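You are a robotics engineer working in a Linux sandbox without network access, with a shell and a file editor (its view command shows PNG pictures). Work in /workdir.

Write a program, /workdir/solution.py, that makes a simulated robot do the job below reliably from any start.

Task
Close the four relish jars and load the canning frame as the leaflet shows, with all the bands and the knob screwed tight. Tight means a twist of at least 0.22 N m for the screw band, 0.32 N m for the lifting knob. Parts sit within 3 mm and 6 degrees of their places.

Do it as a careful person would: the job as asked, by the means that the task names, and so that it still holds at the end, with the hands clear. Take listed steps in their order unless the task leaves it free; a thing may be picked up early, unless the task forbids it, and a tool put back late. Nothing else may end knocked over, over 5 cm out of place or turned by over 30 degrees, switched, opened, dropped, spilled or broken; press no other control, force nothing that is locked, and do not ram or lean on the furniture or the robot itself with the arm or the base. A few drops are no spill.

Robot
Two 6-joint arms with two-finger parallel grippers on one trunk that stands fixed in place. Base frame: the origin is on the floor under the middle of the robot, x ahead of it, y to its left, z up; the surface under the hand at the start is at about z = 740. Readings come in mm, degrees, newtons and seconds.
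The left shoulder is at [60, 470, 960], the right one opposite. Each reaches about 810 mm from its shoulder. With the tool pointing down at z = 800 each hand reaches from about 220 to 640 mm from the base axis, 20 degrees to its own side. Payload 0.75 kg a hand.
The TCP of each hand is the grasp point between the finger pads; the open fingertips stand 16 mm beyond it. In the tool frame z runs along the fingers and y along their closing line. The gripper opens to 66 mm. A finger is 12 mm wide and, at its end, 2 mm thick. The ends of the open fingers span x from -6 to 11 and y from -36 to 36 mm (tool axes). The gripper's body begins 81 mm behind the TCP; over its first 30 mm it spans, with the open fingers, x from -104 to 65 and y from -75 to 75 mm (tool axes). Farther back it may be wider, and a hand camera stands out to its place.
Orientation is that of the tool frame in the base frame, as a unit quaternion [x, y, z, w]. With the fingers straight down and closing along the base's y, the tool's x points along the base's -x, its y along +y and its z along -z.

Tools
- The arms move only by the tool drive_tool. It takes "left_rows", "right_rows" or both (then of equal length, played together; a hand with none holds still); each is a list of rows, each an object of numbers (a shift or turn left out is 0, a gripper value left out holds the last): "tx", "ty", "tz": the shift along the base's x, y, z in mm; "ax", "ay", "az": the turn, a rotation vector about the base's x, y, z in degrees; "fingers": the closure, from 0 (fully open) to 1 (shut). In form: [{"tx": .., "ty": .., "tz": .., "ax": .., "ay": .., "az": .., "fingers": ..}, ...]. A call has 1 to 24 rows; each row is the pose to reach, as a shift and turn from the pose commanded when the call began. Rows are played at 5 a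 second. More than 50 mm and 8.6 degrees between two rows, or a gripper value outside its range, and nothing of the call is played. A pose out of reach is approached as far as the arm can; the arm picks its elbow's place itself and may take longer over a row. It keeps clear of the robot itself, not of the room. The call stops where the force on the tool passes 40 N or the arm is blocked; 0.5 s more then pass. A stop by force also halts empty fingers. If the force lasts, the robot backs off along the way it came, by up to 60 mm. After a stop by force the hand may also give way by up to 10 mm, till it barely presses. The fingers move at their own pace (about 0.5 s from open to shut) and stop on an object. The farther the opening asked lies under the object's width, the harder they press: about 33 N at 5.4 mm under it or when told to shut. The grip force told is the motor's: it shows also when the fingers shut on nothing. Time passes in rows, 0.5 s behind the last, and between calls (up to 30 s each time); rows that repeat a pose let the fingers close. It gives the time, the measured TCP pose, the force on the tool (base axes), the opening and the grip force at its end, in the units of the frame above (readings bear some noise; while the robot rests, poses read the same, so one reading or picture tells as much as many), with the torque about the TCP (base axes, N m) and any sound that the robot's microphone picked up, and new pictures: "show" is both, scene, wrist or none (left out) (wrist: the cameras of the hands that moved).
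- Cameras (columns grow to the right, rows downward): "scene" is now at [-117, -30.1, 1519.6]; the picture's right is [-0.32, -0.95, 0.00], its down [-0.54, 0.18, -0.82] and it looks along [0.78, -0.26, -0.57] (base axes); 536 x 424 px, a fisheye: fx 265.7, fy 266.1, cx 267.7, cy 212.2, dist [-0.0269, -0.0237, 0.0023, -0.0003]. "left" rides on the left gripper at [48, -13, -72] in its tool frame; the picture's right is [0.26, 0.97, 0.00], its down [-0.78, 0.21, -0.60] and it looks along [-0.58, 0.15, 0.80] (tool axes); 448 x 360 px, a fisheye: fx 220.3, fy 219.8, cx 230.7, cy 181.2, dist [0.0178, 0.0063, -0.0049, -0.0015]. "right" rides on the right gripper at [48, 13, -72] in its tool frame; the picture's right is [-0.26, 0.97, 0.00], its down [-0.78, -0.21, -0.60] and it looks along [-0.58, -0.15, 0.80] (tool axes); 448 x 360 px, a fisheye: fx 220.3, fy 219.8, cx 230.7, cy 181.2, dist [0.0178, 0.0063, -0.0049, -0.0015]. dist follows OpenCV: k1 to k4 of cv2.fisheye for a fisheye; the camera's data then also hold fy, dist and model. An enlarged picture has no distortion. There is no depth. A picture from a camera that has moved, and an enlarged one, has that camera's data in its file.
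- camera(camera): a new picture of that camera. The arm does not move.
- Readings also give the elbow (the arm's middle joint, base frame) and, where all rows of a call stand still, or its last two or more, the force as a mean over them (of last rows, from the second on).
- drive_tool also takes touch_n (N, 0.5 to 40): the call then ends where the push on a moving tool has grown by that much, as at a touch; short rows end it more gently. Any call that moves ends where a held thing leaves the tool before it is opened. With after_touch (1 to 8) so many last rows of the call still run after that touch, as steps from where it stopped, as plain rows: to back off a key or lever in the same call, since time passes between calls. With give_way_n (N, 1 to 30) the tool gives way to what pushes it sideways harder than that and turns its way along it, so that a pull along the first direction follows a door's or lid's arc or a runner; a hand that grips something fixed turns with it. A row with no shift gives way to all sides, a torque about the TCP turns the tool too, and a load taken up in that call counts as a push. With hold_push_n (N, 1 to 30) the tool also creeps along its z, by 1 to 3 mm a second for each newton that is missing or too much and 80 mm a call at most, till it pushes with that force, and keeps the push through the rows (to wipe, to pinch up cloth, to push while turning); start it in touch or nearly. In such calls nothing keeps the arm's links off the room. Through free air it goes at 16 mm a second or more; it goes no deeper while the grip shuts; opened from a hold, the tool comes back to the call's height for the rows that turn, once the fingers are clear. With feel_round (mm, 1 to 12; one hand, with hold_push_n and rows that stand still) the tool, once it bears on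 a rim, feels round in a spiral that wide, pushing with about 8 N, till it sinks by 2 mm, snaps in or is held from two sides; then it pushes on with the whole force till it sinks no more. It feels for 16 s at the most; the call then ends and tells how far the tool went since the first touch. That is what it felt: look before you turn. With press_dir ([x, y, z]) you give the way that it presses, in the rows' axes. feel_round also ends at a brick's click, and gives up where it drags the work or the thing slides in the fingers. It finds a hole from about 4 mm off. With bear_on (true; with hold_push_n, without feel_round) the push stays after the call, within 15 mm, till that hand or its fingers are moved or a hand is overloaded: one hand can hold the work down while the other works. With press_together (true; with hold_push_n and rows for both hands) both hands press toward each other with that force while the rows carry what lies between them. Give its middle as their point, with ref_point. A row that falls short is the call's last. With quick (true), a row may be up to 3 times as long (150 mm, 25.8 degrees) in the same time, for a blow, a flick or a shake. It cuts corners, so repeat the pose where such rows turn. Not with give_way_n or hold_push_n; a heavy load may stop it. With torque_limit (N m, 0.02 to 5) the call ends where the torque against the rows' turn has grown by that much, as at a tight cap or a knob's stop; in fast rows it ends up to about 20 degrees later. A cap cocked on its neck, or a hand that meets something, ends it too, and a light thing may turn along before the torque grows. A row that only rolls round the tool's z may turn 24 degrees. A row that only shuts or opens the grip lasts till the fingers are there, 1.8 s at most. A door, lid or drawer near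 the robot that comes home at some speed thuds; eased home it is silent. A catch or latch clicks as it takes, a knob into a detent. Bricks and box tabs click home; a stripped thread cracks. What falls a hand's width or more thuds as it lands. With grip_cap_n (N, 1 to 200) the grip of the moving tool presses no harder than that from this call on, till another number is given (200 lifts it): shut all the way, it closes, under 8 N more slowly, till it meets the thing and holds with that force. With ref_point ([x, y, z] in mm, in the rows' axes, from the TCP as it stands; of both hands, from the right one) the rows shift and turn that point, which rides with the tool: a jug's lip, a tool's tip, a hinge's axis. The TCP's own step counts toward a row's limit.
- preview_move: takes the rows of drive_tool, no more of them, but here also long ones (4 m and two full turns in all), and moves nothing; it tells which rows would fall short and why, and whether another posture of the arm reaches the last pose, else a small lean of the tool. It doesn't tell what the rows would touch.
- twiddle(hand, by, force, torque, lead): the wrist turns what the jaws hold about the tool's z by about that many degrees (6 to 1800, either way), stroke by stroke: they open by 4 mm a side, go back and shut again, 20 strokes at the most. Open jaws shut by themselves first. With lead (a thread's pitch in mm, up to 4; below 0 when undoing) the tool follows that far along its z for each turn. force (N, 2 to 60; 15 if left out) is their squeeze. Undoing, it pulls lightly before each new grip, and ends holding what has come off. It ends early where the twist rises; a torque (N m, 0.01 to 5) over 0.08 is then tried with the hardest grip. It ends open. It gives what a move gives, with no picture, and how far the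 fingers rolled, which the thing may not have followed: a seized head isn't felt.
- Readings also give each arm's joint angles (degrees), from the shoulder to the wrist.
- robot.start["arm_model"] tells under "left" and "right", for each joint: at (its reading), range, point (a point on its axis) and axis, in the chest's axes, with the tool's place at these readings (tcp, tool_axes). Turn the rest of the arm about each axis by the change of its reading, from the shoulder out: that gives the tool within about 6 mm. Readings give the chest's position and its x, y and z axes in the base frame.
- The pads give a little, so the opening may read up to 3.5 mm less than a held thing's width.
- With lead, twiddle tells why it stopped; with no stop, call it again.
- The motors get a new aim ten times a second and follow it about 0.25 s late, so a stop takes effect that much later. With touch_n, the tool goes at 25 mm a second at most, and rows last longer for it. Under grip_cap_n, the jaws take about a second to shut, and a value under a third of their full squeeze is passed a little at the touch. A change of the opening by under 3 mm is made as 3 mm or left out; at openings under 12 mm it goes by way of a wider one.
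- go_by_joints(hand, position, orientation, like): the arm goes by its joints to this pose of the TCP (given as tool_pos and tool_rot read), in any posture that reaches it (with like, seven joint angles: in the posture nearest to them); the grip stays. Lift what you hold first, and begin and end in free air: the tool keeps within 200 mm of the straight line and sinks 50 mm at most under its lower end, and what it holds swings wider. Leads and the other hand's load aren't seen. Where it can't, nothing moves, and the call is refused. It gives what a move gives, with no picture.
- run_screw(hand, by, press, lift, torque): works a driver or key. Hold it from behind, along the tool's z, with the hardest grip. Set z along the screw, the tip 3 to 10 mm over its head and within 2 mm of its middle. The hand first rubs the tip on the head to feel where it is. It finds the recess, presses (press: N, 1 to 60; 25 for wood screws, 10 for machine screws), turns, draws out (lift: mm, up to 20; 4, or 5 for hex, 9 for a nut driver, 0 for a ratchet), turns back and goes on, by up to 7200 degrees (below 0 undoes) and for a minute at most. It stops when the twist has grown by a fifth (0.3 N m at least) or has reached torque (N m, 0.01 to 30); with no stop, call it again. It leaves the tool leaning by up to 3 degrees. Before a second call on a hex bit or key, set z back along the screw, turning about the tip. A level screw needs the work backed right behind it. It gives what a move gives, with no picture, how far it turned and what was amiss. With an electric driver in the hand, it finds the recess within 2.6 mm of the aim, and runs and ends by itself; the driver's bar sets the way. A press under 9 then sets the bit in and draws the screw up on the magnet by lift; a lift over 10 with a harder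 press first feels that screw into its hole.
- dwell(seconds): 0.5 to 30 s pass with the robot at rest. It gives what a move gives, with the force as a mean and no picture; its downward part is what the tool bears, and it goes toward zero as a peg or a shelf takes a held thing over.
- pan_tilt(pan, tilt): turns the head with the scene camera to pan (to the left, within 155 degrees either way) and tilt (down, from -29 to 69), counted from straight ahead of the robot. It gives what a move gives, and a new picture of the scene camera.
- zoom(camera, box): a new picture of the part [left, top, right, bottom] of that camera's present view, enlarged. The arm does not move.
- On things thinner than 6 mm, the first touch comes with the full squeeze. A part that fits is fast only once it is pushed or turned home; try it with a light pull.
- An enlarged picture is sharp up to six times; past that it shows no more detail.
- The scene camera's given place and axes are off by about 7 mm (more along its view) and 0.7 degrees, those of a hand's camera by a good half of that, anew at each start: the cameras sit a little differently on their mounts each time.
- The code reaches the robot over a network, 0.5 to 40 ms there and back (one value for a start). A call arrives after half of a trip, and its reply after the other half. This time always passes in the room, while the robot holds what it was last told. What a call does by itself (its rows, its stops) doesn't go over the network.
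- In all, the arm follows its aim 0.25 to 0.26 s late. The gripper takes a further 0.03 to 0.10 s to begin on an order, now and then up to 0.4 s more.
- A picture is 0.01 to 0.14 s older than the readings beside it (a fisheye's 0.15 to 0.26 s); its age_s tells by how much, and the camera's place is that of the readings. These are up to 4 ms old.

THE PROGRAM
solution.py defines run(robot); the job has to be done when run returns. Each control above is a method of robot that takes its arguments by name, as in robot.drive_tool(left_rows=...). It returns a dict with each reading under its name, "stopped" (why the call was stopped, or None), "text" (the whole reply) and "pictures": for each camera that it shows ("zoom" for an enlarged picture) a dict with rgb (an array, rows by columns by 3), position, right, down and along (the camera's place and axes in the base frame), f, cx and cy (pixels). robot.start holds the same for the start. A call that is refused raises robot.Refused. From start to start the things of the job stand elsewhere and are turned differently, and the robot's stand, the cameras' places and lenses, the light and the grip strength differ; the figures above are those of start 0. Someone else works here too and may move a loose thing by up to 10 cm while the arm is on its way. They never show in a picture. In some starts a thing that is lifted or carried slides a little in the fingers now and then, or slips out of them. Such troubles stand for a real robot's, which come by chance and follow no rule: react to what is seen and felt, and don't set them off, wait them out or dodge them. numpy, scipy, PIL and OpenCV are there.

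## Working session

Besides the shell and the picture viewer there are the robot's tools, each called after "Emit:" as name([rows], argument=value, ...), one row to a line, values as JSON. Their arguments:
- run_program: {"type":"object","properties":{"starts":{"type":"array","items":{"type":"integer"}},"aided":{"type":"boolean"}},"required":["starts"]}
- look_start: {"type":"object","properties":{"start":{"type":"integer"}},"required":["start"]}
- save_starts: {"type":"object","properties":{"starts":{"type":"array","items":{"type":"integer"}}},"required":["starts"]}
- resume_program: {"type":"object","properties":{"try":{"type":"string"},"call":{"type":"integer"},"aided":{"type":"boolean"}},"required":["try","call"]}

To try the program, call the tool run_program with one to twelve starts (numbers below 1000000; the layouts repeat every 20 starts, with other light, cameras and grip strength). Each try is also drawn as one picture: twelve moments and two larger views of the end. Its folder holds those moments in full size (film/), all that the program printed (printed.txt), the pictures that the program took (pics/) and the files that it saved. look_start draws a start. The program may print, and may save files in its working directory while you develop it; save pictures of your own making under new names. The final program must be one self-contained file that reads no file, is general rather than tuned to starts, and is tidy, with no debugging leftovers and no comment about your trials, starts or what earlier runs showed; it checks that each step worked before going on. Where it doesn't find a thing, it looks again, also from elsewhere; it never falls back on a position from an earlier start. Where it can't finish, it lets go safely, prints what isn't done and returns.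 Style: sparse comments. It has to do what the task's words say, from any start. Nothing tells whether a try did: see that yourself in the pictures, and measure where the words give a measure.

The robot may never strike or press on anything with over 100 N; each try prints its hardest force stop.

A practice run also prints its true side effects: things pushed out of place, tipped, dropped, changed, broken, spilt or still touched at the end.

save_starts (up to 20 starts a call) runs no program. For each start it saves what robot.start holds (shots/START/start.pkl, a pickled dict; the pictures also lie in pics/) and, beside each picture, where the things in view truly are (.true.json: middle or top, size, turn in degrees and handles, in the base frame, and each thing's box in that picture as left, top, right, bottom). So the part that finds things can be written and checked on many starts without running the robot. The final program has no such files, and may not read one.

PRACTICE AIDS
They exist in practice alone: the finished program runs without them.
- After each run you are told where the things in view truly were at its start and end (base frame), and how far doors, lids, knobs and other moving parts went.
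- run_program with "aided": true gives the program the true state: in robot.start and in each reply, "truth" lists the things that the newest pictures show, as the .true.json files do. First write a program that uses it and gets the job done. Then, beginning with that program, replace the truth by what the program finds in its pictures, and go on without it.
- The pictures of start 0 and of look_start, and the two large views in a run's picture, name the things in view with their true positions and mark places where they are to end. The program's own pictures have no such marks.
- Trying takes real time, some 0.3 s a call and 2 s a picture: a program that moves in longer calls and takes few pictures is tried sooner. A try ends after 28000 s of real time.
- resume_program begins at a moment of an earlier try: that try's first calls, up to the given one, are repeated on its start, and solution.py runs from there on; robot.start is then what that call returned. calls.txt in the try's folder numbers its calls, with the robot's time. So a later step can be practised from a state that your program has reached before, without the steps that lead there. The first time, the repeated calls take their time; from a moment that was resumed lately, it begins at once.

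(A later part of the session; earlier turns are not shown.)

```bash
cd /workdir && cat src/g_job.py
```

```text
# ---------------------------------------------------------------- the steps of the leaflet

ORDER = ("plate", "jar", "ring", "lid", "band", "cross", "knob")
LEVELS = {"plate": 6, "jar": 6, "ring": 78, "lid": 76, "band": 71.5, "cross": 90.5, "knob": 108.5}
BEARERS = {"plate": "base", "jar": "plate", "ring": "jar", "lid": "jar", "band": "jar", "cross": "base", "knob": "base"}
HOLES = PITCH * np.array([(1, 1), (1, -1), (-1, 1), (-1, -1)])
LOOKOUTS = [((-28, 0, 0), 0), ((-10, 40, 0), 20), ((-10, -40, 0), 20), ((0, 0, 0), 0), ((30, 0, 0), 20)]
STROKE = 160


def across(off):
    """The facings at which the fingers close about along this direction."""
    return [bearing(off) + turn + slant for turn in (90, -90) for slant in (0, 12, -12)]


class Job(Handler):
    def seat(self, kind, on, aside=(0, 0)):
        """Where the underside of a part belongs."""
        return apply(on.pose, (*aside, 0)) * (1, 1, 0) + (TABLE + LEVELS[kind]) * UP

    def bare_jar(self, kind):
        return next(jar for jar in self.of("jar") if all(p.on is not jar for p in self.of(kind)))

    def candidates(self, kind, near=None):
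        """The loose parts of a kind: fallen ones first, then the nearest to the frame or to this point."""
        near = self.one("base").at if near is None else near
        return sorted(self.loose(kind), key=lambda p: (not p.fallen, norm(p.at - near)))

    def place_of(self, part):
        if part.kind == "jar":
            nearest = lambda on: min((self.seat("jar", on, hole) for hole in HOLES), key=lambda p: norm(p - part.at))
            return (nearest(part.on) + nearest(part.on.on)) / 2
        return self.seat(part.kind, part.on)

    def attach(self, part, on, above=0.0):
        part.on, part.level, part.fallen = on, TABLE + LEVELS[part.kind] + above, False
        part.pose = upright(part.pose, part.level)

    def detach(self, part):
        """Counts a part as loose again, so that it is taken and placed anew."""
        part.on, part.level, part.fallen = None, part.at[2], True
        raise Trouble(f"the {part.kind} does not sit as it should")

    def sight_from(self, poses, sight):
        """Looks from one pose after another, till what is sought shows."""
        trouble = Trouble("there is no place to look from")
        for T in poses:
            self.travel(self.left, T)
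            try:
                return sight()
            except Trouble as unseen:
                trouble = unseen
        raise trouble

    def draw_near(self, T, sight):
        """Carries a jar up to the frame, and looks at both before lifting it over the edge."""
        arm, base = self.left, self.one("base")
        way = self.way_to(arm, T, arm.points())
        while way and np.abs((inv(base.pose) @ way[-1] @ arm.grip)[:2, 3]).max() < 122:
            way.pop()
        if len(way) > 2:
            arm.follow(way)
            self.check_grip(arm)
            with suppress(Trouble):
                sight(14, 5)

    def bring(self, seat, entry, sight, yaw=None, R=None):
        """Holds the part just over its seat, having seen both from aside and from there."""
        arm = self.left
        free = R is None
        if free:
            poses = placings(arm.grip, seat() + 5 * UP, yaw and yaw())
            _, k = self.best(arm, poses, hand_points(HOLDS[arm.held.kind].opening), slack=.5,
                             carry=Carry(arm.held, arm.grip, arm.pose))
            if k is None:
                raise Trouble(f"the {arm.held.kind} can't be placed as it is held")
            R = poses[k][:3, :3]

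        def pose(height):
            turn = yaw_of(frame(R=R) @ arm.grip)
            turn += wrap(yaw() - turn, 90) if yaw else 0
            if free:
                return standing(*seat() + height * UP, turn) @ inv(arm.grip)
            return frame(seat() + height * UP - R @ arm.grip[:3, 3], R)

        lookouts = [(R @ aside * (1, 1, 0), max(entry + 28, CRUISE - 15 - seat()[2]) + rise) for aside, rise in LOOKOUTS]
        if arm.held.kind == "jar":
            lookouts.insert(0, (np.zeros(3), entry + 22))
            self.draw_near(pose(entry + 22), sight)
        spots = (arm.drawn_in(frame(aside) @ pose(height)) for aside, height in lookouts)
        spots = (T for T in spots if self.passable(arm, [T], arm.points(), 8))
        self.sight_from(islice(spots, 3), lambda: (self.check_grip(arm), sight(14, 5)))
        over = pose(max(entry + 20, (arm.pose @ arm.grip)[2, 3] - seat()[2]))
        arm.follow(arm.path(arm.pose, over, 15) + arm.path(over, pose(entry + 13), 12))
        with suppress(Trouble):
            sight(0, 1)
        arm.move(pose(entry + 9), 5)
        return apply(pose(0), arm.tip)

    def insert(self, point, entry, spacing, bite=4.0):
        """Lowers the held part till it is in by so much; where it meets a rim, it tries the nearest spot that is left."""
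        arm, tried, drift = self.left, [], np.zeros(3)
        spots = sorted(square_grid(4 * spacing, spacing / 4), key=norm)
        for _ in range(20):
            spot = next(s for s in spots if all(norm(s - other) > .8 * spacing for other in tried))
            arm.settle(point + spot + (entry + (13 if tried else 6)) * UP, .35 * spacing, 4.5, 5)
            arm.lower(point + spot - drift + (entry - bite - 1) * UP, 2.5, 2.5)
            note("peck", arm.held.kind, spot[:2], arm.at - point, arm.force)
            tried.append((arm.at - point) * (1, 1, 0))
            if arm.at[2] < point[2] + entry - bite:
                return point + tried[-1]
            drift = np.clip(drift + .4 * (tried[-1] - spot), -2, 2)
            arm.move(up(arm.pose, 15), 6)
        raise Trouble(f"the {arm.held.kind} does not go in")

    def push_home(self, point, within=3.5):
        arm = self.left
        for attempt in range(6):
            arm.lower(point - 5 * UP, 3, 3)
            note("home", arm.held.kind, arm.at - point, arm.force)
            if arm.at[2] < point[2] + within:
                return arm.bear(1)
            arm.bear(7)
            arm.wiggle(3 + attempt)
        raise Trouble(f"the {arm.held.kind} does not go down")

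    def leave(self, on, height, above=0.0):
        arm, part = self.left, self.left.held
        self.release(arm)
        self.attach(part, on, above)
        arm.move(up(arm.pose, height), 10)

    def hover(self, point, opening, facings=FACINGS, x=3.0):
        """The easiest upright pose with the fingertips round a point."""
        poses = [frame(point - pointing(f) @ (x, 0, 16), pointing(f)) for f in facings]
        _, k = self.best(self.left, poses, hand_points(opening)[hand_points(opening)[:, 2] < 0])
        if k is None:
            raise Trouble("the frame is out of the left hand's reach")
        return poses[k]

    def compare(self, part, root, spread, radius=None):
        """Measures a part against what bears it, in one picture; tells whether it was seen."""
        arm, before = self.left, [p.pose for p in self.parts]
        point = part.at + .6 * part.shape.height * UP
        view = arm.hide_fingers(arm.picture(point, radius or 1.5 * part.shape.radius + 10), arm.gap)
        turns = range(-42, 43, 7) if part.kind in SQUARE else [0]
        in_place = [standing(*self.place_of(part), yaw_of(part.pose) + turn) @ inv(part.pose) for turn in turns]
        best = .4, before
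        for motion in *in_place, frame(seek([view], self.stack(part), self.parts, 7)):
            self.shift(part, motion)
            share = self.measure([view], root, 2.5, freed=(part, spread))
            if share > best[0]:
                best = share, [p.pose for p in self.parts]
            self.restore(before)
        self.restore(best[1])
        return best[1] is not before

    def misfit(self, part, radius=None):
        """How far a part is off its place, and its axis; one that is not there is given up for lost."""
        for attempt in range(2):
            root = part.on if part.on.kind == "jar" else self.one("base")
            if self.compare(part, root, (3, 3, 3, 7, 7, 5), radius):
                off = part.at - self.place_of(part)
                note("sits", part.kind, off, part.pose[:2, 2] * 57.3)
                return off, part.pose[:3, 2]
            self.view_from_above(part, 60 + 60 * attempt)
            self.look_at_frame(self.left, 16)
        self.lose(part)
        raise Trouble(f"the {part.kind} is not on the {part.on.kind}")

    def askew(self, part):
        return wrap(yaw_of(part.pose) - yaw_of(part.on.pose) - 45 * (part.kind == "cross"), 90)

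    def confirm(self, part, aside, rise, tilt, radius=None):
        off, _ = self.misfit(part, radius)
        if norm(off[:2]) > aside or off[2] > rise or tilt_of(part.pose) > tilt:
            self.detach(part)
        part.pose = upright(part.pose, part.level)

    def sight_frame(self, half, aside):
        self.look_at_frame(self.left, half, aside)

    def sight_jar(self, jar):
        return lambda half, aside: self.look(self.left, jar, half, aside, jar.at + 78 * UP, 48)

    def sight_post(self, half, aside):
        base = self.one("base")
        self.look(self.left, base, half, aside, base.at + 95 * UP, 75)

    def place_plate(self):
        arm, base, plate = self.left, self.one("base"), self.candidates("plate")[0]
        if norm((plate.at - base.at)[:2]) > 150:
            self.drag(25)
        seat, yaw = lambda: self.seat("plate", base), lambda: yaw_of(base.pose)
        self.fetch([plate], seat, 0, yaw(), 50, 90)
        for _ in range(3):
            point = self.insert(self.bring(seat, 90, self.sight_frame, yaw), 86, 2.2, 10)
            self.push_home(point, 16)
            if arm.at[2] < point[2] + 6:
                return self.leave(base, 90)
        raise Trouble("the plate's legs stand on the rim")

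    def check_plate(self, plate):
        self.confirm(plate, 3.5, 7, 5)
        note("plate yaw", self.askew(plate))
        if abs(self.askew(plate)) > 6:
            self.detach(plate)
        plate.on.pose = standing(*plate.on.at, yaw_of(plate.on.pose) + self.askew(plate))

    def place_jar(self):
        arm, plate = self.left, self.one("plate")
        self.drag(40)
        holes = [h for h in HOLES if all(norm(jar.at - self.seat("jar", plate, h)) > 20 for jar in self.of("jar") if jar.on)]
        # Near holes first; of the last two the far one, so that no jar has to be lifted over another.
        hole = (max if len(holes) == 2 else min)(holes, key=lambda h: norm(self.seat("jar", plate, h) - arm.shoulder))
        jars = self.candidates("jar", np.array([self.top[0, 0] + 150, plate.at[1] + 100, TABLE]))
        seat = lambda: self.seat("jar", plate, hole)
        self.fetch(jars, seat, steepest=0 if norm((seat() - arm.shoulder)[:2]) < 570 else 35)
        point = self.bring(seat, 24, self.sight_frame)
        self.push_home(self.insert(point, 24, 2.0, 7))
        self.leave(plate, 60)

    def check_jar(self, jar):
        self.confirm(jar, 5, 6, 6, 75)

    def place_ring(self):
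        """Hooks the ring's far side over the jar's lip and lets the near side down."""
        while self.drag(12):
            pass
        arm, jar = self.left, self.bare_jar("ring")
        seat = lambda: self.seat("ring", jar)
        self.fetch(self.candidates("ring"), seat, 10)
        side = np.sign(arm.grip[1, 3])
        level = frame(arm.grip[:3, 3], pointing(0))
        poses = [T @ frame(R=rot((10 * side, 0, 0))) for T in placings(level, seat() + 15 * UP)]
        _, k = self.best(arm, poses, hand_points(14))
        if k is None:
            raise Trouble("the frame is out of the left hand's reach")
        R = poses[k][:3, :3]
        far = side * unit(R[:, 1] * (1, 1, 0))
        point = self.bring(lambda: seat() + 2 * far + 3.3 * UP, 6, self.sight_jar(jar), R=R)
        arm.settle(point + 12 * UP, .4, 4)
        arm.lower(point, 2, 2.5)
        note("ring down", arm.at - point, arm.force)
        arm.nudge(arm.steps_for(0, point - 3.5 * far - arm.at), 2)
        ring = arm.held
        self.release(arm, 14)
        self.attach(ring, jar)
        ring.pose = frame(seat())
        arm.move(up(arm.pose, 25), 8)

    def view_from_above(self, part, height=30):
        self.move_near(self.hover(part.at + (part.shape.height + height) * UP, 66, x=23), 66)

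    def move_near(self, T, opening):
        """Goes to a pose over the frame; directly if that is close by and clear."""
        arm = self.left
        path = arm.path(arm.pose, T, 12)
        if not arm.parked and norm(T[:3, 3] - arm.pose[:3, 3]) < 70 and arm.passes(path) and all(
                clearance(apply(X, hand_points(w)), self.parts, 4) > 3 for X in path for w in (round(arm.gap), opening)):
            arm.follow(path, fingers=1 - opening / 66)
        else:
            self.travel(arm, T, opening)

    def touch(self, point, opening, facings=FACINGS, x=3.0, stay=False):
        """Sets the fingertips down on something at about this point; tells how much higher that is."""
        arm = self.left
        self.move_near(up(self.hover(point, opening, facings, x), 16), opening)
        point = point - x * arm.pose[:3, 0]
        arm.settle(point + 14 * UP, .5, 4)
        arm.lower(point - 5 * UP, 2, 2.2)
        note("touch", arm.at - point, arm.force)
        height = arm.at[2] - point[2]
        if not stay:
            arm.move(up(arm.pose, 20), 8)
        return height

    def pinch(self, point, off, wide, narrow):
        """Closes the fingers evenly round a point, along the line on which something lies off it."""
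        arm = self.left
        self.move_near(up(self.hover(point, wide, across(off)), 22), wide)
        point = point - 3 * arm.pose[:3, 0]
        arm.settle(point + 18 * UP, .4, 4)
        if arm.lower(point, 2.5, 2.2) or arm.at[2] < point[2] + 2:
            arm.settle(point, .4, 4, 3)
            arm.set_fingers(narrow, 4)
            note("pinch", arm.at - point, arm.gap)
            arm.set_fingers(wide)
        arm.move(up(arm.pose, 24), 8)

    def check_ring(self, ring):
        jar = ring.on
        for _ in range(6):
            self.view_from_above(ring)
            off, axis = self.misfit(ring)
            if norm(off[:2]) < 1.0 and off[2] < 1.3 and norm(axis[:2]) < .04:
                return self.attach(ring, jar)
            if norm(off[:2]) > 9:
                break
            if norm(off[:2]) > 1.0:
                self.pinch(jar.at + 69 * UP, off, 60, 44)
            else:
                self.touch(jar.at + 76 * UP, 42, across(axis))
        self.detach(ring)

    def place_lid(self):
        arm, jar = self.left, self.bare_jar("lid")
        seat = lambda: self.seat("lid", jar)
        self.fetch(self.candidates("lid"), seat, 4, steepest=25)
        point = self.bring(seat, 6, self.sight_jar(jar))
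        arm.settle(point + 10 * UP, .35, 2.5)
        arm.lower(point, 2.5, 2.5)
        note("lid down", arm.at - point, arm.force)
        arm.bear(1)
        self.leave(jar, 20)

    def check_lid(self, lid):
        jar = lid.on
        for _ in range(4):
            self.view_from_above(lid)
            off, _ = self.misfit(lid)
            if norm(off[:2]) > 7:
                break
            if norm(off[:2]) > 2:
                self.pinch(self.place_of(lid) + 8 * UP, off, 62, 45)
            elif self.touch(self.place_of(lid) + 12 * UP, 24) < 1.8:
                return self.attach(lid, jar)
        self.detach(lid)

    def grip_to_turn(self, part):
        """Takes a band or the knob where it sits, with the wrist wound back."""
        arm, hold = self.left, HOLDS[part.kind]
        T = Grasp(bearing(part.at - arm.shoulder), 0, -STROKE).pose(part)
        self.move_near(up(T, 26), hold.opening - 3)
        (self.sight_jar(part.on) if part.kind == "band" else self.sight_post)(4, 2)
        point = apply(Grasp(0).pose(part), arm.tip) * (1, 1, 0) + (part.level + hold.height + hold.depth - 16) * UP
        arm.settle(point + 22 * UP, .5, 5)
        arm.lower(point, 3, 3)
        arm.set_fingers(0, 4)
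        note("regrip", part.kind, arm.at - point, arm.gap, part.at[2] - part.level)
        if not hold.fits(arm.gap):
            raise Trouble(f"the fingers missed the {part.kind}")

    def turn(self, part, press, limit, steps):
        """Turns what the fingers hold as far as the wrist goes, or till the twist passes a limit."""
        arm = self.left
        arm.bear(press)
        top = arm.at[2]
        for _ in range(steps):
            arm.load(press * UP, .6, 2 * STROKE / steps)
            note("turn", part.kind, arm.at - part.at, arm.force, arm.twist)
            if arm.twist > limit:
                break
        part.level = max(part.level - max(0.0, top - arm.at[2]), TABLE + LEVELS[part.kind])

    def let_go(self, part):
        arm = self.left
        arm.bear(0)
        arm.set_fingers(HOLDS[part.kind].opening - 3)
        part.pose = upright(part.pose, part.level)
        arm.move(up(arm.pose, 24), 8)

    def place_band(self):
        arm, jar = self.left, self.bare_jar("band")
        seat = lambda: self.seat("band", jar)
        self.fetch(self.candidates("band"), seat, 6, steepest=25)
        point = self.insert(self.bring(seat, 16.5, self.sight_jar(jar)), 16.5, 1.4)
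        for radius in 3, 4, 5:
            arm.lower(point, 2.5, 2.5)
            note("band down", arm.at - point, arm.force)
            if arm.at[2] < point[2] + 6.5:
                break
            arm.bear(7)
            arm.wiggle(radius)
        arm.bear(1)
        self.leave(jar, 24, np.clip(arm.at[2] - point[2], 5, 12))

    def twist_band(self, band, side):
        """Turns the band by the fingertips on its top, pressing the jar down and against its hole so that it holds."""
        arm, twists = self.left, [0.0] * 3
        try:
            for k in range(20):
                x, y = arm.pose[:3, :2].T
                arm.load(31.5 * UP + (k > 1) * (7 * side * y + x * np.clip(arm.force @ x, -5, 5)), .6, 3.5 * (k > 3), .5)
                lever = (band.at - arm.at) / 1e3
                twists.append(arm.twist - max(0, np.cross(lever, arm.force)[2]))
                note("twist", lever * 1e3, arm.force, twists[-1])
                if np.mean(twists[-3:]) > .32 or norm(lever[:2]) > .008:
                    break
        except Trouble:
            arm.relax()
        arm.bear(1)
        arm.move(up(arm.pose, 20), 8)
        return max(np.convolve(twists, np.ones(3) / 3))

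    def centre_jar(self, band):
        jar = band.on
        for _ in range(3):
            self.view_from_above(band)
            self.compare(jar, jar.on.on, (3, 3, .02, .02, .02, .1), 85)
            off = jar.at - self.place_of(jar)
            note("centre", off, judge())
            if norm(off[:2]) < 1.2:
                return
            self.pinch(band.at - off * (1, 1, 0) + 7 * UP, off, 64, 48)
            self.shift(jar, frame(-off * (1, 1, 0)))

    def check_band(self, band):
        arm, jar, best = self.left, band.on, 0.0
        for attempt in range(8):
            for _ in range(0 if best > .15 else 2 if band.level > TABLE + LEVELS["band"] + 3 else 1):
                self.grip_to_turn(band)
                self.turn(band, 12, .2, 4)
                self.let_go(band)
            self.view_from_above(band)
            self.sight_jar(jar)(4, 2)
            height = self.touch(self.place_of(band) + 19 * UP, 45, [bearing(band.at - arm.shoulder) + 20], 1.5, True)
            self.attach(band, jar, max(0.0, height))
            if height > 2.5:
                arm.move(up(arm.pose, 20), 8)
                continue
            best = max(best, self.twist_band(band, (-1) ** attempt))
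            note("tight", best)
            if best > max(.26, .3 - .01 * attempt):
                self.attach(band, jar)
                return self.centre_jar(band)
        raise Trouble("a band does not get tight")

    def place_cross(self):
        base = self.one("base")
        seat, yaw = lambda: self.seat("cross", base), lambda: yaw_of(base.pose) + 45
        self.fetch(self.candidates("cross"), seat, 0, yaw(), 10)
        point = self.bring(seat, 27.5, self.sight_post, yaw)
        self.push_home(self.insert(point, 27.5, 2.8, 8))
        self.leave(base, 50)

    def check_cross(self, cross):
        self.confirm(cross, 3, 4, 5)
        note("cross yaw", self.askew(cross))
        if abs(self.askew(cross)) > 3.5:
            self.detach(cross)

    def place_knob(self):
        """Starts the knob on its thread, and lets go only once it holds against a light pull."""
        arm, base = self.left, self.one("base")
        seat = lambda: self.seat("knob", base)
        knob = self.fetch(self.candidates("knob"), seat, 10)
        for peck in [np.zeros(3)] + [heading(a) for a in range(0, 360, 60)]:
            point = self.bring(seat, 9.5, self.sight_post, R=pointing(bearing(base.at - arm.shoulder), 0, -STROKE))
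            arm.settle(point + 1.3 * peck + 14 * UP, .3, 2.5)
            note("checkpoint", "knob")
            arm.lower(point + 1.3 * peck, 2, 2.5)
            note("knob down", arm.at - point, arm.force)
            self.turn(knob, 6, .4, 4)
            if arm.held_down():
                arm.bear(0)
                self.leave(base, 24, 4)
                knob.pose = frame(seat() + 4 * UP)
                return
        raise Trouble("the knob does not take the thread")

    def check_knob(self, knob):
        arm = self.left
        for _ in range(12):
            self.grip_to_turn(knob)
            self.turn(knob, 12, .4, 8)
            twist = arm.twist
            if twist > .4:
                arm.load(12 * UP, .6, 8)
                twist = arm.twist
            note("tight", twist, knob.level - TABLE)
            self.let_go(knob)
            if twist > .4:
                return
        raise Trouble("the knob does not get tight")

    def free_hand(self, arm):
        """Sets down what a hand holds, on a free spot or else just below; what it has dropped counts as lost."""
        if arm.parked:
            return
        arm.relax()
        if arm.held and arm.gap > 1.5:
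            with suppress(Trouble):
                self.set_down(arm)
        if arm.held:
            part, arm.held.pose = arm.held, arm.pose @ arm.grip
            if arm.gap > 1.5:
                with suppress(Trouble):
                    arm.lower(arm.at * (1, 1, 0) + TABLE * UP, 3, 2.5)
                self.release(arm)
            arm.held, part.fallen = None, part.kind in TUMBLING
            self.lose(part)
        elif arm.squeeze > 5:
            arm.set_fingers(min(66, arm.gap + 12))

    def retrieve(self, kind, near=None):
        """Hunts for a part; one that has landed in its place counts as put there, and is checked in its turn."""
        part = self.hunt(kind, near)
        for on in self.of(BEARERS.get(kind)) if part else ():
            vacant, part.on = kind == "jar" or all(p.on is not on for p in self.of(kind)), on
            off = part.at - self.place_of(part)
            if vacant and norm(off[:2]) < 6 and off[2] < 11 and tilt_of(part.pose) < 10:
                return self.attach(part, on, max(0.0, off[2]) * (kind in ("band", "knob")))
            part.on = None

    def recover(self):
        """Frees the hands, and looks at the table afresh."""
        for arm in self.arms:
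            self.free_hand(arm)
        self.survey([kind for kind in self.COUNTS if not any(p.fallen and p.kind == kind for p in self.lost)])
        lost, self.lost = self.lost, []
        for part in lost:
            if len(self.of(part.kind)) < self.COUNTS[part.kind]:
                self.retrieve(part.kind, part.middle)
        if any(ring.on for ring in self.of("ring")):
            self.drag(30)

    def get_bearings(self, tilt):
        for arm in self.arms:
            self.park(arm)
        self.parts.clear()
        self.head.face_table(tilt)
        tiles = self.survey(("jar", "band", "knob", "ring", "lid"))
        self.calibrate(tiles)
        self.take_stock(tiles)
        self.calibrate(tiles + self.look_round(self.right) + self.look_round(self.left))
        self.survey()
        for arm in self.arms:
            self.feel_table(arm)

    def begin(self):
        for tilt in 50, 44, 56:
            with suppress(Trouble):
                return self.get_bearings(tilt)
        raise Trouble("the table could not be made out")

    def missing(self):
        """How many parts of each kind are not yet in place, in the leaflet's order."""
        counts = {kind: self.COUNTS[kind] - sum(p.done for p in self.of(kind)) for kind in ORDER}
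        return {kind: count for kind, count in counts.items() if count > 0}

    def search(self, kind):
        """Looks for a part with the head, in the frame and in any posture, and with the hands' cameras."""
        count = len(self.of(kind))
        for look in self.survey, lambda: self.retrieve(kind, self.one("base").at), lambda: self.search_by_hand(kind):
            look()
            if len(self.of(kind)) > count:
                return
        self.decoys.clear()
        raise Trouble(f"a {kind} is missing")

    def advance(self, kind):
        part = next((p for p in self.of(kind) if p.on and not p.done), None)
        if part:
            getattr(self, f"check_{kind}")(part)
            part.done, self.unrest = True, 0
            note("checkpoint", kind + str(sum(p.done for p in self.of(kind))))
        elif self.loose(kind):
            getattr(self, f"place_{kind}")()
        else:
            self.search(kind)

    def work(self):
        setbacks, upset = Counter(), False
        while self.missing():
            kind = next(iter(self.missing()))
            try:
                if upset:
                    self.recover()
                upset = False
                self.advance(kind)
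            except Trouble as trouble:
                note("trouble", trouble)
                setbacks[kind], self.unrest, upset = setbacks[kind] + 1, self.unrest + 1, True
                if setbacks[kind] > 12:
                    raise

    def finish(self):
        """Lets go of anything that is still held, and takes both hands away."""
        for arm in self.arms:
            with suppress(Trouble):
                self.free_hand(arm)
            with suppress(Trouble):
                self.park(arm)


def run(robot):
    job = Job(robot)
    try:
        job.begin()
        job.work()
    except Trouble as trouble:
        print(f"Stopped: {trouble}.")
    finally:
        job.finish()
    undone = ", ".join(f"{count} x {kind}" for kind, count in job.missing().items())
    print(f"Not in place or not tight: {undone}." if undone else "The frame is loaded; bands and knob are tight.")
```

```bash
cd /workdir && cat src/e_bench.py
```

```text
# ---------------------------------------------------------------- the cameras' picture of the table

class Head:
    """The scene camera."""

    def __init__(self, robot):
        self.robot, self.grey, self.lens = robot, None, None
        self.errors, self.expected, self.spread = np.zeros(6), np.zeros(6), np.array([7, 7, 7, .7, .7, .7])

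    def face_table(self, tilt):
        self.lens = View(self.robot.pan_tilt(pan=0, tilt=tilt)["pictures"]["scene"])
        self.grey = table_grey(self.lens)

    def camera(self, q, mount, errors):
        return nudged(mount, errors)

    def picture(self, point, radius):
        reply = self.robot.zoom(camera="scene", box=self.lens.box(point, radius))
        view = View(reply["pictures"]["zoom"], self.grey)
        view.owner, view.q, view.mount = self, None, view.pose
        view.pose = self.camera(None, view.mount, self.errors)
        return view

    def tiles(self):
        return [self.picture(np.array([520, y, TABLE]), 235) for y in (435, 145, -145, -435)]


def table_grey(view):
    spots = square_grid(400, 10) * (.3, 1, 0) + (540, 0, TABLE)
    uv = view.pixels(spots)[None]
    colours = view.sample(uv)[0][view.shows(uv)[0]]
    tint = np.ptp(colours, axis=1) / colours.max(1)
    return np.median(colours[tint <= np.median(tint)], 0)


def tune(views, covariance):
    """Sets the errors of the cameras' owners so that they explain where the views were taken from."""
    owners = list({v.owner: None for v in views})
    cuts = np.cumsum([len(o.errors) for o in owners])[:-1]
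    wobble = np.concatenate([(.5, .5, .5, .15, .15, .15) if v.q is not None else (.1, .1, .1, .03, .03, .03)
                             for v in views])
    whiten = inv(np.linalg.cholesky(covariance + np.diag(wobble ** 2)))
    expected, spread = (np.concatenate(x) for x in zip(*[(o.expected, o.spread) for o in owners]))

    def misses(x):
        errors = dict(zip(owners, np.split(x, cuts)))
        off = np.concatenate([offset(v.pose, v.owner.camera(v.q, v.mount, errors[v.owner])) for v in views])
        return np.r_[whiten @ off, (x - expected) / spread]

    best = least_squares(misses, np.concatenate([o.errors for o in owners]), loss="soft_l1", f_scale=2,
                         diff_step=None, max_nfev=12)
    for owner, errors in zip(owners, np.split(best.x, cuts)):
        owner.errors = errors


def align(view, parts, pivot, turns, half):
    """Lays a view whose pose is only roughly known on the parts; gives the share of edges that agree."""
    start = view.pose
    near = [p for p in parts if view.faces(p) and norm(p.at - view.eye) < 430]
    outlines = [o for o in (Outline(view, p, parts) for p in near) if len(o) > 8]
    if len(outlines) < 2:
        return 0.0
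    shifts, best = square_grid(half, 2.5), (-1, start)
    for turn in turns:
        view.pose = nudged(frame(pivot), np.array([0, 0, 0, 0, 0, turn])) @ frame(-pivot) @ start
        scores = sum(o.scores(shifts, 2.5) * len(o) ** .5 for o in outlines)
        if scores.max() > best[0]:
            best = scores.max(), frame(-shifts[scores.argmax()]) @ view.pose
    view.pose = best[1]
    copies = [Part(p.kind, p.pose) for p in near]
    loose = {p: (p.pose, (1.2, 1.2, .3 + 1.5 * (p.kind == "ring"), .1, .1, 1)) for p in copies}
    outlines, _ = fit([view], {**loose, view: (start, (12, 12, 8, 5, 5, 5))}, spans=(9, 8, 6, 4, 3, 3, 2, 2))
    return float(np.mean([o.support() for o in outlines])) if outlines else 0.0


class Bench:
    """What stands where, as far as the cameras have shown."""
    COUNTS = {"base": 1, "jar": 4, "band": 4, "knob": 1, "ring": 4, "plate": 1, "lid": 4, "cross": 1}
    VIEWPOINTS = [(480, 28, 0), (420, 42, -70), (570, 16, -30), (560, 38, 40), (400, 14, 90), (500, 30, 150)]

    def __init__(self, robot):
        self.robot = robot
        self.left, self.right = self.arms = Arm(robot, "left"), Arm(robot, "right")
        self.head, self.parts, self.lost, self.decoys = Head(robot), [], [], []
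        self.unrest, self.dice = 0, np.random.default_rng(0)

    def of(self, kind):
        return [p for p in self.parts if p.kind == kind]

    def one(self, kind):
        if not self.of(kind):
            raise Trouble(f"no {kind} is to be seen")
        return self.of(kind)[0]

    def loose(self, kind):
        return [p for p in self.of(kind) if not p.on]

    def stack(self, root):
        return [root] + [q for p in self.parts if p.on is root for q in self.stack(p)]

    def shift(self, root, motion):
        for part in self.stack(root):
            part.pose = motion @ part.pose

    def lose(self, part):
        self.parts.remove(part)
        self.lost.append(part)

    def restore(self, poses):
        for part, pose in zip(self.parts, poses):
            part.pose = pose

    @property
    def top(self):
        return self.one("rails").at[:2] + TOP

    def ready(self, arm):
        return frame((420, 380 * arm.sign, 1020), pointing(-14 * arm.sign))

    def park(self, arm):
        if not arm.parked:
            arm.jump(frame((200, 700 * arm.sign, 1050), pointing(58 * arm.sign)))
            arm.parked = True

    def use(self, arm):
        self.park(self.right if arm is self.left else self.left)
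        if arm.parked:
            arm.jump(self.ready(arm))
            arm.parked = False

    def measure(self, views, root, aside, held=None, freed=None):
        """Fits a part with all that it bears, and tells how well the edges agree.

        freed is one of these parts and the spread of its pose, if that is the one to be judged."""
        stack = self.stack(root)
        before = [p.pose for p in stack]
        loose = {p: (p.pose, (.8, .8, .02, .02, .02, .1) if p.kind == "jar" else (.4, .4, .02, .02, .02, .5))
                 for p in stack}
        loose[root] = resting(root, aside, .1 if views[0].owner is self.head else 1.2)
        if freed:
            loose[freed[0]] = freed[0].pose, freed[1]
        if held:
            loose[held] = held.pose, (1.5, 1.5, 1.5, 1, 1, 1)
        outlines, _ = fit(views, loose, self.parts, spans=(10, 8, 6, 4, 3, 3, 2, 2))
        share = agreement(outlines, self.stack(freed[0]) if freed else stack)
        note("measure", freed[0] if freed else root, loose, outlines, views, share)
        if share <= .4:
            for part, pose in zip(stack, before):
                part.pose = pose
        elif not root.aslant:
            self.shift(root, upright(root.pose, root.level) @ inv(root.pose))
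        return share

    def vacant(self, part):
        """Whether a part could stand where it is thought to."""
        points = apply(part.pose, np.vstack([part.bulk.points, part.bulk.points * (1, 1, .3)]))
        if any(p.kind == part.kind and norm(p.at - part.at) < 8 for p in self.decoys):
            return False
        return all(clearance(points, [p], 0) > (-12 if p.kind == "rails" else -6)
                   and (p.kind == "rails" or norm(p.at - part.at) > 14) for p in self.parts)

    def find(self, views, kind, count, area):
        """Adds those of the likeliest places to the parts that bear a closer look."""
        tried = []
        for pose in likely_places(views, kind, area):
            part = Part(kind, pose)
            if all(norm(part.at - other) > 14 for other in tried) and self.vacant(part):
                tried.append(part.at)
                if self.measure(views, part, 10) > .55 and self.vacant(part):
                    self.parts.append(part)
                    count, tried = count - 1, tried[:-1]
                if count == 0 or len(tried) > 6:
                    return

    def find_frame(self, views):
        base = self.one("base")
        for pose in [base.pose] + list(islice(likely_places(views, "base", self.top), 6)):
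            turn = wrap(yaw_of(pose) - yaw_of(base.pose), 90)
            motion = standing(*pose[:3, 3], yaw_of(base.pose) + turn) @ inv(base.pose)
            self.shift(base, motion)
            if self.measure(views, base, 10) > .5:
                return
            self.shift(base, inv(motion))

    def find_rails(self, views):
        self.find(views, "rails", 1, np.array([(250, -150), (560, 350)]))
        rails = self.one("rails")
        shifts = np.outer(np.arange(-80, 81), rails.pose[:3, 1])
        scores = Outline(self.head.picture(rails.at, 260), rails).scores(shifts, 1.5)
        rails.pose = frame(shifts[scores.argmax()]) @ rails.pose
        self.measure(views, rails, 6)

    def find_leaflet(self, views):
        rails = self.one("rails")
        leaflet = Part("leaflet", rails.pose @ frame((298, -90, 0)))
        leaflet.pose = frame(seek(views, [leaflet], self.parts, 90)) @ leaflet.pose
        if self.measure(views, leaflet, 10) > .5:
            middle = apply(inv(rails.pose), leaflet.at)[1]
            rails.bulk = furniture(middle - 219, middle + 219)

    def take_stock(self, views, kinds=COUNTS):
        """Confirms the parts that are still where they were, and searches for the others."""
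        if not self.of("rails"):
            self.find_rails(views)
        self.find_leaflet(views)
        for part in [p for p in self.parts if p.kind != "rails" and not p.on]:
            if any(v.faces(part) for v in views) and self.measure(views, part, 6) < .5:
                if len(self.stack(part)) > 1:
                    self.find_frame(views)
                else:
                    self.lose(part)
        for kind in kinds:
            if len(self.of(kind)) < self.COUNTS[kind]:
                self.find(views, kind, self.COUNTS[kind] - len(self.of(kind)), self.top)
        note("stock", [len(self.of(kind)) for kind in self.COUNTS])

    def survey(self, kinds=COUNTS):
        for arm in self.arms:
            self.park(arm)
        tiles = self.head.tiles()
        self.take_stock(tiles, kinds)
        return tiles

    def passable(self, arm, path, points, margin=3):
        """Whether the arm can follow a path, and keeps so far from the leaflet and the wall."""
        return arm.passes(path) and all(clearance(apply(T, points), self.of("rails")) > margin for T in path)

    def sweep(self, arm):
        """Leads the open hand over its half of the table, and halts at each viewpoint."""
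        self.use(arm)
        for farthest, turn, roll in self.VIEWPOINTS:
            for reach in range(farthest, 330, -25):
                facing = -turn * arm.sign
                place = arm.shoulder * (1, 1, 0) + reach * heading(facing) + (950 if reach < 540 else 925) * UP
                T = frame(place, pointing(facing, max(0, reach - 540) / 3, roll * arm.sign))
                there, back = arm.path(arm.pose, T, 40), arm.path(T, self.ready(arm), 40)
                if self.passable(arm, there + back, hand_points(66), 35):
                    arm.follow(there, fingers=0)
                    yield arm.picture()
                    break
        arm.move(self.ready(arm), 40)

    def search_by_hand(self, kind):
        for arm in self.arms:
            if missing := self.COUNTS[kind] - len(self.of(kind)):
                self.find([arm.hide_fingers(view, 66) for view in self.sweep(arm)], kind, missing, self.top)

    def look_round(self, arm):
        pictures, fingers, matched = [], [], []
        arm.grey, arm.errors = None, arm.expected.copy()
        for view in self.sweep(arm):
            pictures.append(view)
            if len(pictures) % 2 == 0:
                fingers.append(arm.picture(apply(arm.pose, (3, 0, 12)), 46))
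        arm.find_fingers(fingers)
        for view in pictures:
            view.pose = arm.camera(view.q, view.mount, arm.errors)
            arm.hide_fingers(view, 66)
        arm.grey = np.median([table_grey(view) for view in pictures], 0)
        for view in pictures:
            view.rgb /= np.float32(arm.grey)
            view.pose = arm.camera(view.q, view.mount, arm.errors)
            search = ((-1.5, 0, 1.5), 15) if matched else (np.arange(-8, 9, 2), 40)
            share = align(view, self.parts, arm.true_pose(view.q, arm.errors)[:3, 3], *search)
            note("align", arm.side, round(share, 2), offset(view.pose, arm.camera(view.q, view.mount, arm.errors)))
            if share > .6:
                matched.append(view)
                tune(matched, np.diag(np.tile(np.square((2, 2, 1.5, .5, .5, .5)), len(matched))))
        if len(matched) < 3:
            raise Trouble(f"the {arm.side} hand's camera could not be matched with the table")
        return matched

    def calibrate(self, views):
        """Learns from the parts on the table where the hands and cameras truly are."""
        loose = {v: (v.pose, (40, 40, 40, 10, 10, 10)) for v in views}
        loose.update({p: (p.pose, (30, 30, 3, 8, 8, .1)) if p.kind == "ring"
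                      else (upright(p.pose, TABLE), (30, 30, .05, .05, .05, 20)) for p in self.parts})
        _, covariance = fit(views, loose, spans=(6, 4, 4, 3, 3, 2))
        n = 6 * len(views)
        tune(views, covariance[:n, :n])
        for view in views:
            loose[view] = view.owner.camera(view.q, view.mount, view.owner.errors), (.5, .5, .5, .15, .15, .15)
        fit(views, loose, spans=(3, 2))
        for arm in self.arms:
            arm.pose = arm.true_pose(arm.q, arm.errors)
        note("calibrated", np.max([np.abs(offset(view.pose, loose[view][0])) for view in views], 0))

    def look(self, arm, root, half=0, aside=3.0, point=None, radius=None):
        """Measures a part, and with it the held one, in an enlarged picture of the hand's camera."""
        point = apply(root.pose, (0, 0, .6 * root.shape.height)) if point is None else point
        view = arm.hide_fingers(arm.picture(point, radius or 1.5 * root.shape.radius + 10), arm.gap)
        if arm.held:
            arm.held.pose = arm.pose @ arm.grip
        step = seek([view], self.stack(root), self.parts, half) if half else np.zeros(3)
        self.shift(root, frame(step))
        if self.measure([view], root, aside, arm.held) <= .4:
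            self.shift(root, frame(-step))
            raise Trouble(f"the {root.kind} is not where it was")
        if arm.held:
            arm.grip = inv(arm.pose) @ arm.held.pose
        return view

    def check_grip(self, arm):
        """Measures how the part lies in the fingers; tells how far it has slid toward their tips."""
        part = arm.held
        part.pose = expected = arm.pose @ arm.grip
        middle = apply(part.pose, (0, 0, .6 * part.shape.height))
        view = arm.hide_fingers(arm.picture(middle, 1.5 * part.shape.radius + 14), arm.gap)
        tilt, outline = {"ring": 10, "knob": 1}.get(part.kind, 4), Outline(view, part, self.parts)
        starts = [expected]
        if len(outline) > 8:
            slides = lattice((-14, 0, -4), (14, 0, 22), 1.5) @ arm.pose[:3, :3].T
            starts.append(frame(slides[outline.scores(slides, 3).argmax()]) @ expected)
        best = .4, None
        for start, handicap in zip(starts, (0, .05)):
            part.pose = start
            outlines, _ = fit([view], {part: (start, (2, 2, 2, tilt, tilt, 3))}, self.parts, (16, 12, 8, 6, 4, 3, 2, 2))
            note("grip", part, {part: (expected,)}, outlines, [view], agreement(outlines, [part]))
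            if agreement(outlines, [part]) - handicap > best[0]:
                best = agreement(outlines, [part]), part.pose
        if best[1] is None:
            raise Trouble(f"the {part.kind} does not lie in the fingers as it should")
        part.pose = best[1]
        arm.grip = inv(arm.pose) @ part.pose
        return (part.at - expected[:3, 3]) @ arm.pose[:3, 2]
```

```bash
cd /workdir && cat src/d_arm.py
```

```text
# ---------------------------------------------------------------- the arms

class Trouble(Exception):
    """A step did not come out as it should."""


class Arm:
    """One arm: its true kinematics, and moves that allow for sag and friction in the joints."""
    JOINTS = [0, 1, 3, 4, 5, 6]
    FRICTION = np.array([.14, 1.15, .35, .15, .2, .2])
    STIFFNESS = np.array([40, 55, 55, 6, 12, 6])
    FINGERTIPS = frame((0, 0, 16))
    FINGER = np.array([(-2.8, -.7, 16.8), (9.3, -.7, 16.8), (9.3, 1.2, 16.8), (-2.8, 1.2, 16.8),
                       (-28, 2, -55), (29, 2, -45), (26, 24, -45), (-28, 26, -55)])

    def __init__(self, robot, side):
        self.robot, self.side = robot, side
        self.sign = 1 if side == "left" else -1
        model, chest = robot.start["arm_model"][side], np.array(robot.start["chest position"])
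        self.q_model = np.array(model["at"])[self.JOINTS]
        self.pivots = np.array(model["point"])[self.JOINTS] + chest
        self.axes = unit(np.array(model["axis"])[self.JOINTS])
        self.tool = frame(model["tcp"] + chest, Rotation.from_matrix(np.array(model["tool_axes"]).T).as_matrix())
        self.shoulder = chest + (60, 470 * self.sign, 0)
        self.errors = np.zeros(15)
        self.read(robot.start)
        self.command, self.sense = self.reading, np.zeros(6)
        self.lens = View(robot.start["pictures"][side])
        self.mount = inv(self.reading) @ self.lens.pose
        self.grey, self.held, self.grip, self.parked = None, None, None, False
        self.expected, self.spread = np.zeros(15), np.r_[[2.5] * 6, 3, 3, 2, 4, 4, 4, .45, .45, .45]

    def chain(self, q):
        """The tool's pose at these joint angles, and its change per degree of each."""
        T, axes, points = np.eye(4), [], []
        for turn, axis, point in zip(q - self.q_model, self.axes, self.pivots):
            turn = rot(axis * turn)
            axes.append(T[:3, :3] @ axis), points.append(apply(T, point))
            T = T @ frame(point - turn @ point, turn)
        T = T @ self.tool
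        return T, np.c_[np.radians(np.cross(axes, T[:3, 3] - points)), axes].T

    def solve(self, T, q):
        for _ in range(40):
            now, slope = self.chain(q)
            miss = offset(T, now)
            if np.abs(miss).max() < 2e-3:
                return q
            step = np.linalg.solve(slope.T @ slope + 1e-4 * np.eye(6), slope.T @ miss)
            q = q + step * min(1, 12 / np.abs(step).max())
        raise Trouble("a pose is out of reach")

    def read(self, reply):
        value = lambda name: reply[f"{self.side}_{name}"]
        self.reading = frame(value("tool_pos"), Rotation.from_quat(value("tool_rot")).as_matrix())
        self.q = self.solve(self.reading, np.array(value("joint angles"))[self.JOINTS])
        self.gap, self.squeeze = value("finger_gap"), value("finger_force")
        self.force, self.moment = np.array(value("wrist_force")), np.array(value("moment"))
        self.pose = self.true_pose(self.q, self.errors)

    def true_pose(self, q, errors):
        return frame(errors[6:9]) @ self.chain(q + errors[:6])[0]

    def camera(self, q, mount, errors):
        slip = nudged(self.FINGERTIPS, errors[9:]) @ inv(self.FINGERTIPS)
        return self.true_pose(q, errors) @ slip @ mount

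    def picture(self, point=None, radius=0.0):
        """The hand camera's whole view, or an enlargement of what lies round a point."""
        if point is None:
            picture = self.robot.camera(camera=self.side)["pictures"][self.side]
        else:
            self.lens.pose = self.camera(self.q, self.mount, self.errors)
            picture = self.robot.zoom(camera=self.side, box=self.lens.box(point, radius))["pictures"]["zoom"]
        view = View(picture, self.grey)
        view.owner, view.q, view.mount = self, self.q, inv(self.reading) @ view.pose
        view.pose = self.camera(view.q, view.mount, self.errors)
        return view

    def hide_fingers(self, view, gap):
        hand = self.true_pose(view.q, self.errors)
        for side in (1, -1):
            view.hide(apply(hand, (self.FINGER + (0, gap / 2, 0)) * (1, side, 1)))
        return view

    def find_fingers(self, views):
        """Learns how the camera sits on the hand from where the open fingers show."""
        for view in views:
            view.rgb = view.rgb.mean(2, keepdims=True).repeat(3, 2) / np.float32(np.percentile(view.rgb, 75))
            view.pose = inv(self.FINGERTIPS) @ view.mount
        fingers = Part("fingers", np.eye(4), finger_shape(66))
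        for half, step, width in ((15, 1.5, 5), (3, .75, 2.5)):
            shifts = np.vstack([square_grid(half, step) + z * UP for z in np.arange(-half, half + .1, step)])
            scores = sum(Outline(view, fingers).scores(shifts, width) for view in views)
            fingers.pose = frame(fingers.at + shifts[scores.argmax()])
        outlines, _ = fit(views, {fingers: (np.eye(4), (5, 5, 5, .05, .05, .05))}, spans=(5, 4, 3, 3, 2, 2))
        note("fingers", -fingers.at, [round(o.support(), 2) for o in outlines])
        if outlines and max(o.support() for o in outlines) > .45:
            self.errors[9:12] = self.expected[9:12] = -fingers.at
            self.spread[9:12] = .4, .4, .5

    def joints_for(self, T, near):
        return self.solve(frame(-self.errors[6:9]) @ T, near + self.errors[:6]) - self.errors[:6]

    @property
    def tip(self):
        """The point that fine moves steer: the underside of what is held, or else between the fingertips."""
        return apply(self.grip, (0, 0, 29 * (self.held.kind == "plate"))) if self.held else self.FINGERTIPS[:3, 3]

    @property
    def at(self):
        return apply(self.pose, self.tip)

    def points(self, opening=None):
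        hand = hand_points(round(self.gap if opening is None else opening))
        return np.vstack([hand, apply(self.grip, BULKS[self.held.kind].points)]) if self.held else hand

    @property
    def q_command(self):
        return self.solve(self.command, self.q)

    def sag(self, T):
        return np.array([0, .0028 * norm((T[:3, 3] - self.shoulder)[:2]), .4, 0, 0, 0])

    def call(self, name, **arguments):
        try:
            reply = getattr(self.robot, name)(**arguments)
        except self.robot.Refused as refusal:
            raise Trouble(str(refusal))
        self.read(reply)
        return reply

    def jump(self, T):
        """Goes by the joints through free air; this also tells the commanded pose exactly."""
        self.call("go_by_joints", hand=self.side, position=T[:3, 3].tolist(),
                  orientation=Rotation.from_matrix(T[:3, :3]).as_quat().tolist())
        self.command, self.sense = T, np.zeros(6)

    def drive(self, commands, fingers=None, **options):
        """Plays commanded poses, one a row."""
        poses = []
        for T in commands:
            last = poses[-1] if poses else self.command
            rolls_only = norm((inv(last) @ T - np.eye(4))[:3, 2:]) < 1e-4
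            poses += line(last, T, 48, 23.5 if rolls_only else 8.4)
        for first in range(0, len(poses), 24):
            rows = [dict(zip(("tx", "ty", "tz", "ax", "ay", "az"), offset(T, self.command).tolist()))
                    for T in poses[first:first + 24]]
            if fingers is not None:
                rows[0]["fingers"] = float(fingers)
            reply = self.call("drive_tool", **{f"{self.side}_rows": rows}, **options)
            if reply["stopped"] or "out of reach" in reply["text"]:
                self.command, self.sense = self.reading, np.zeros(6)
                raise Trouble(reply["stopped"] or "a pose is out of reach")
            self.command = poses[first:first + 24][-1]
        return reply

    def follow(self, path, rest=1, **options):
        """Leads the true tool along these poses, each joint being pulled just past its friction."""
        q, commands = self.q, []
        for T in path:
            q, before = self.joints_for(T, q), q
            self.sense = np.where(np.abs(q - before) > .02, np.sign(q - before), self.sense)
            commands.append(self.chain(q - self.sag(T) + self.FRICTION * self.sense)[0])
        return self.drive(commands + commands[-1:] * rest, **options)

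    def angles(self, T):
        """The elbow-up posture for a pose: bearing, upper arm, elbow and the three wrist angles; and the stretch."""
        wrist = apply(T, (0, 0, -200)) - self.shoulder
        stretch, rise = norm(wrist), np.arctan2(norm(wrist[:2]), wrist[2])
        upper, fore = (np.arccos(np.clip((stretch ** 2 + a * a - b * b) / (2 * stretch * a), -1, 1))
                       for a, b in ((305.8, 300), (300, 305.8)))
        M = pointing(bearing(wrist), 180 - np.degrees(rise + fore)).T @ T[:3, :3]
        swing = np.arctan2(M[1, 2], M[0, 2])
        spin = np.arctan2(M[2, 1], -M[2, 0])
        bent = np.degrees([rise - upper, upper + fore, swing, np.arccos(np.clip(M[2, 2], -1, 1)), spin])
        return np.r_[bearing(wrist), bent], stretch

    def strain(self, T, slack=0):
        """How awkward a pose is; infinite where the arm can't work, or with slack, can't pass."""
        (_, _, _, swing, pitch, spin), stretch = self.angles(T)
        pitch, spin = pitch - self.errors[4], spin + self.sign * self.errors[5]
        if not (230 < stretch < 584 + 11 * slack and abs(swing) < 75 + 35 * slack and 14 - 6 * slack < pitch < 115
                and abs(spin) < 164 + 8 * slack):
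            return np.inf
        return (swing / 55) ** 2 + (spin / 150) ** 2 + max(0, 30 - pitch) ** 2 / 150 + max(0, stretch - 560) ** 2 / 400

    def drawn_in(self, T):
        """The pose, moved toward the shoulder as far as is needed to reach it."""
        wrist = apply(T, (0, 0, -200)) - self.shoulder
        excess = norm(wrist[:2]) - np.sqrt(max(590 ** 2 - wrist[2] ** 2, 1))
        return frame(-max(0, excess) * unit(wrist * (1, 1, 0))) @ T

    def path(self, start, end, pace):
        """A straight line on which a level load stays level; it turns the way round that the wrist allows."""
        turn = frame(R=end[:3, :3] @ start[:3, :3].T)
        tilt = rotvec(rot((0, 0, -yaw_of(turn))) @ turn[:3, :3])
        shift, paths = end[:3, 3] - start[:3, 3], []
        for yaw in yaw_of(turn), yaw_of(turn) - np.copysign(360, yaw_of(turn)):
            n = int(max(1, np.ceil(norm(shift) / pace), np.ceil(np.hypot(yaw, norm(tilt)) / 7.5)))
            turned = lambda t: rot((0, 0, t * yaw)) @ rot(t * tilt) @ start[:3, :3]
            paths.append([self.drawn_in(frame(start[:3, 3] + t * shift, turned(t))) for t in np.arange(1, n + 1) / n])
            if n < 3 or self.passes(paths[-1]):
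                return paths[-1]
        return paths[0]

    def passes(self, path):
        """Whether each pose is within reach, and the wrist need not roll through its stop between two."""
        if any(self.strain(T, 1) == np.inf for T in path):
            return False
        return len(path) < 2 or np.abs(np.diff([self.angles(T)[0][5] for T in path])).max() < 200

    def move(self, T, pace=25.0, **options):
        return self.follow(self.path(self.pose, T, pace), **options)

    def nudge(self, step, rows=1, **options):
        """Turns the joints by this much; those that are not to turn are eased so that they do not creep."""
        sense = np.sign(step) * (np.abs(step) > .02)
        q = self.q_command + .8 * self.FRICTION * (sense - self.sense)
        self.sense = sense
        return self.drive([self.chain(q + step * k / rows)[0] for k in range(1, rows + 1)], **options)

    def steps_for(self, down, aside):
        """The joint turns for a small move: the whole arm for its height, waist and wrist for its place."""
        slope = self.chain(self.q)[1]
        step = np.linalg.solve(slope.T @ slope + 1e-3 * np.eye(6), slope.T @ [0, 0, -down, 0, 0, 0])
        step[[0, 4]] += np.linalg.solve(slope[:2, [0, 4]], aside[:2])
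        return step

    def settle(self, point, within=.4, height=2.0, tries=8):
        """Corrects the place of a tool that is nearly there."""
        for _ in range(tries):
            miss = point - self.at
            if norm(miss[:2]) < within and abs(miss[2]) < height:
                break
            self.nudge(self.steps_for(-.7 * miss[2] * (abs(miss[2]) > height), .8 * miss))
        return norm((point - self.at)[:2])

    def lower(self, point, pace=3.0, press=4.0):
        """Goes down to a point in short corrected steps; tells whether it got there or bears on something."""
        behind = 0.0
        while self.at[2] > point[2] + .4:
            before, miss = self.at[2], point - self.at
            down = min(max(pace, -miss[2] / 2.5), -miss[2])
            self.nudge(self.steps_for(down, .7 * miss), rows=1 + int(down / 5))
            sunk = before - self.at[2]
            behind = max(0.0, behind + down - 1.5 * sunk)
            if behind > press and self.force[2] > 4.5 or behind > 18:
                return False
        return True

    def load(self, force, gain=.8, roll=0.0, level=0.0):
        """Comes nearer to feeling this force, by giving each joint its share of what is lacking.

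        With level, the hand also gives way to tipping moments, so that both fingertips bear alike."""
        lack = self.force - force
        lack *= gain * min(1, 14 / max(norm(lack), 1))
        tipping = (self.moment * 1e3 - np.cross(self.at - self.pose[:3, 3], self.force)) * (1, 1, 0)
        step = self.chain(self.q)[1].T @ np.r_[lack * (.6, .6, 1), level * np.radians(tipping)] / self.STIFFNESS
        self.drive([self.chain(self.q_command + step)[0] @ frame(R=rot((0, 0, roll)))])

    @property
    def twist(self):
        """The torque against a clockwise turn."""
        return float(-self.moment @ self.reading[:3, 2])

    def bear(self, newtons, tries=8):
        """Presses straight down with this force."""
        for _ in range(tries):
            if abs(self.force[2] - newtons) < 2.5 and norm(self.force[:2]) < 5:
                break
            self.load(newtons * UP)

    def held_down(self):
        """Whether what the fingers hold withstands a light pull."""
        start = self.at[2]
        for _ in range(5):
            self.load(-10 * UP)
            note("pull", self.at[2] - start, self.force)
            if self.at[2] > start + 4.5:
                return False
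        return True

    def wiggle(self, radius):
        self.drive([frame(radius * heading(a)) @ self.command for a in range(0, 720, 45)] + [self.command])

    def set_fingers(self, opening, rows=3, **options):
        self.nudge(np.zeros(6), rows, fingers=np.clip(1 - opening / 66, 0, 1), **options)

    def relax(self):
        """Takes all load off the joints where they stand, and the wrist off its stop."""
        q = self.q - self.sag(self.pose)
        self.jump(self.chain(np.r_[q[:5], np.clip(q[5], -166, 166)])[0])
```

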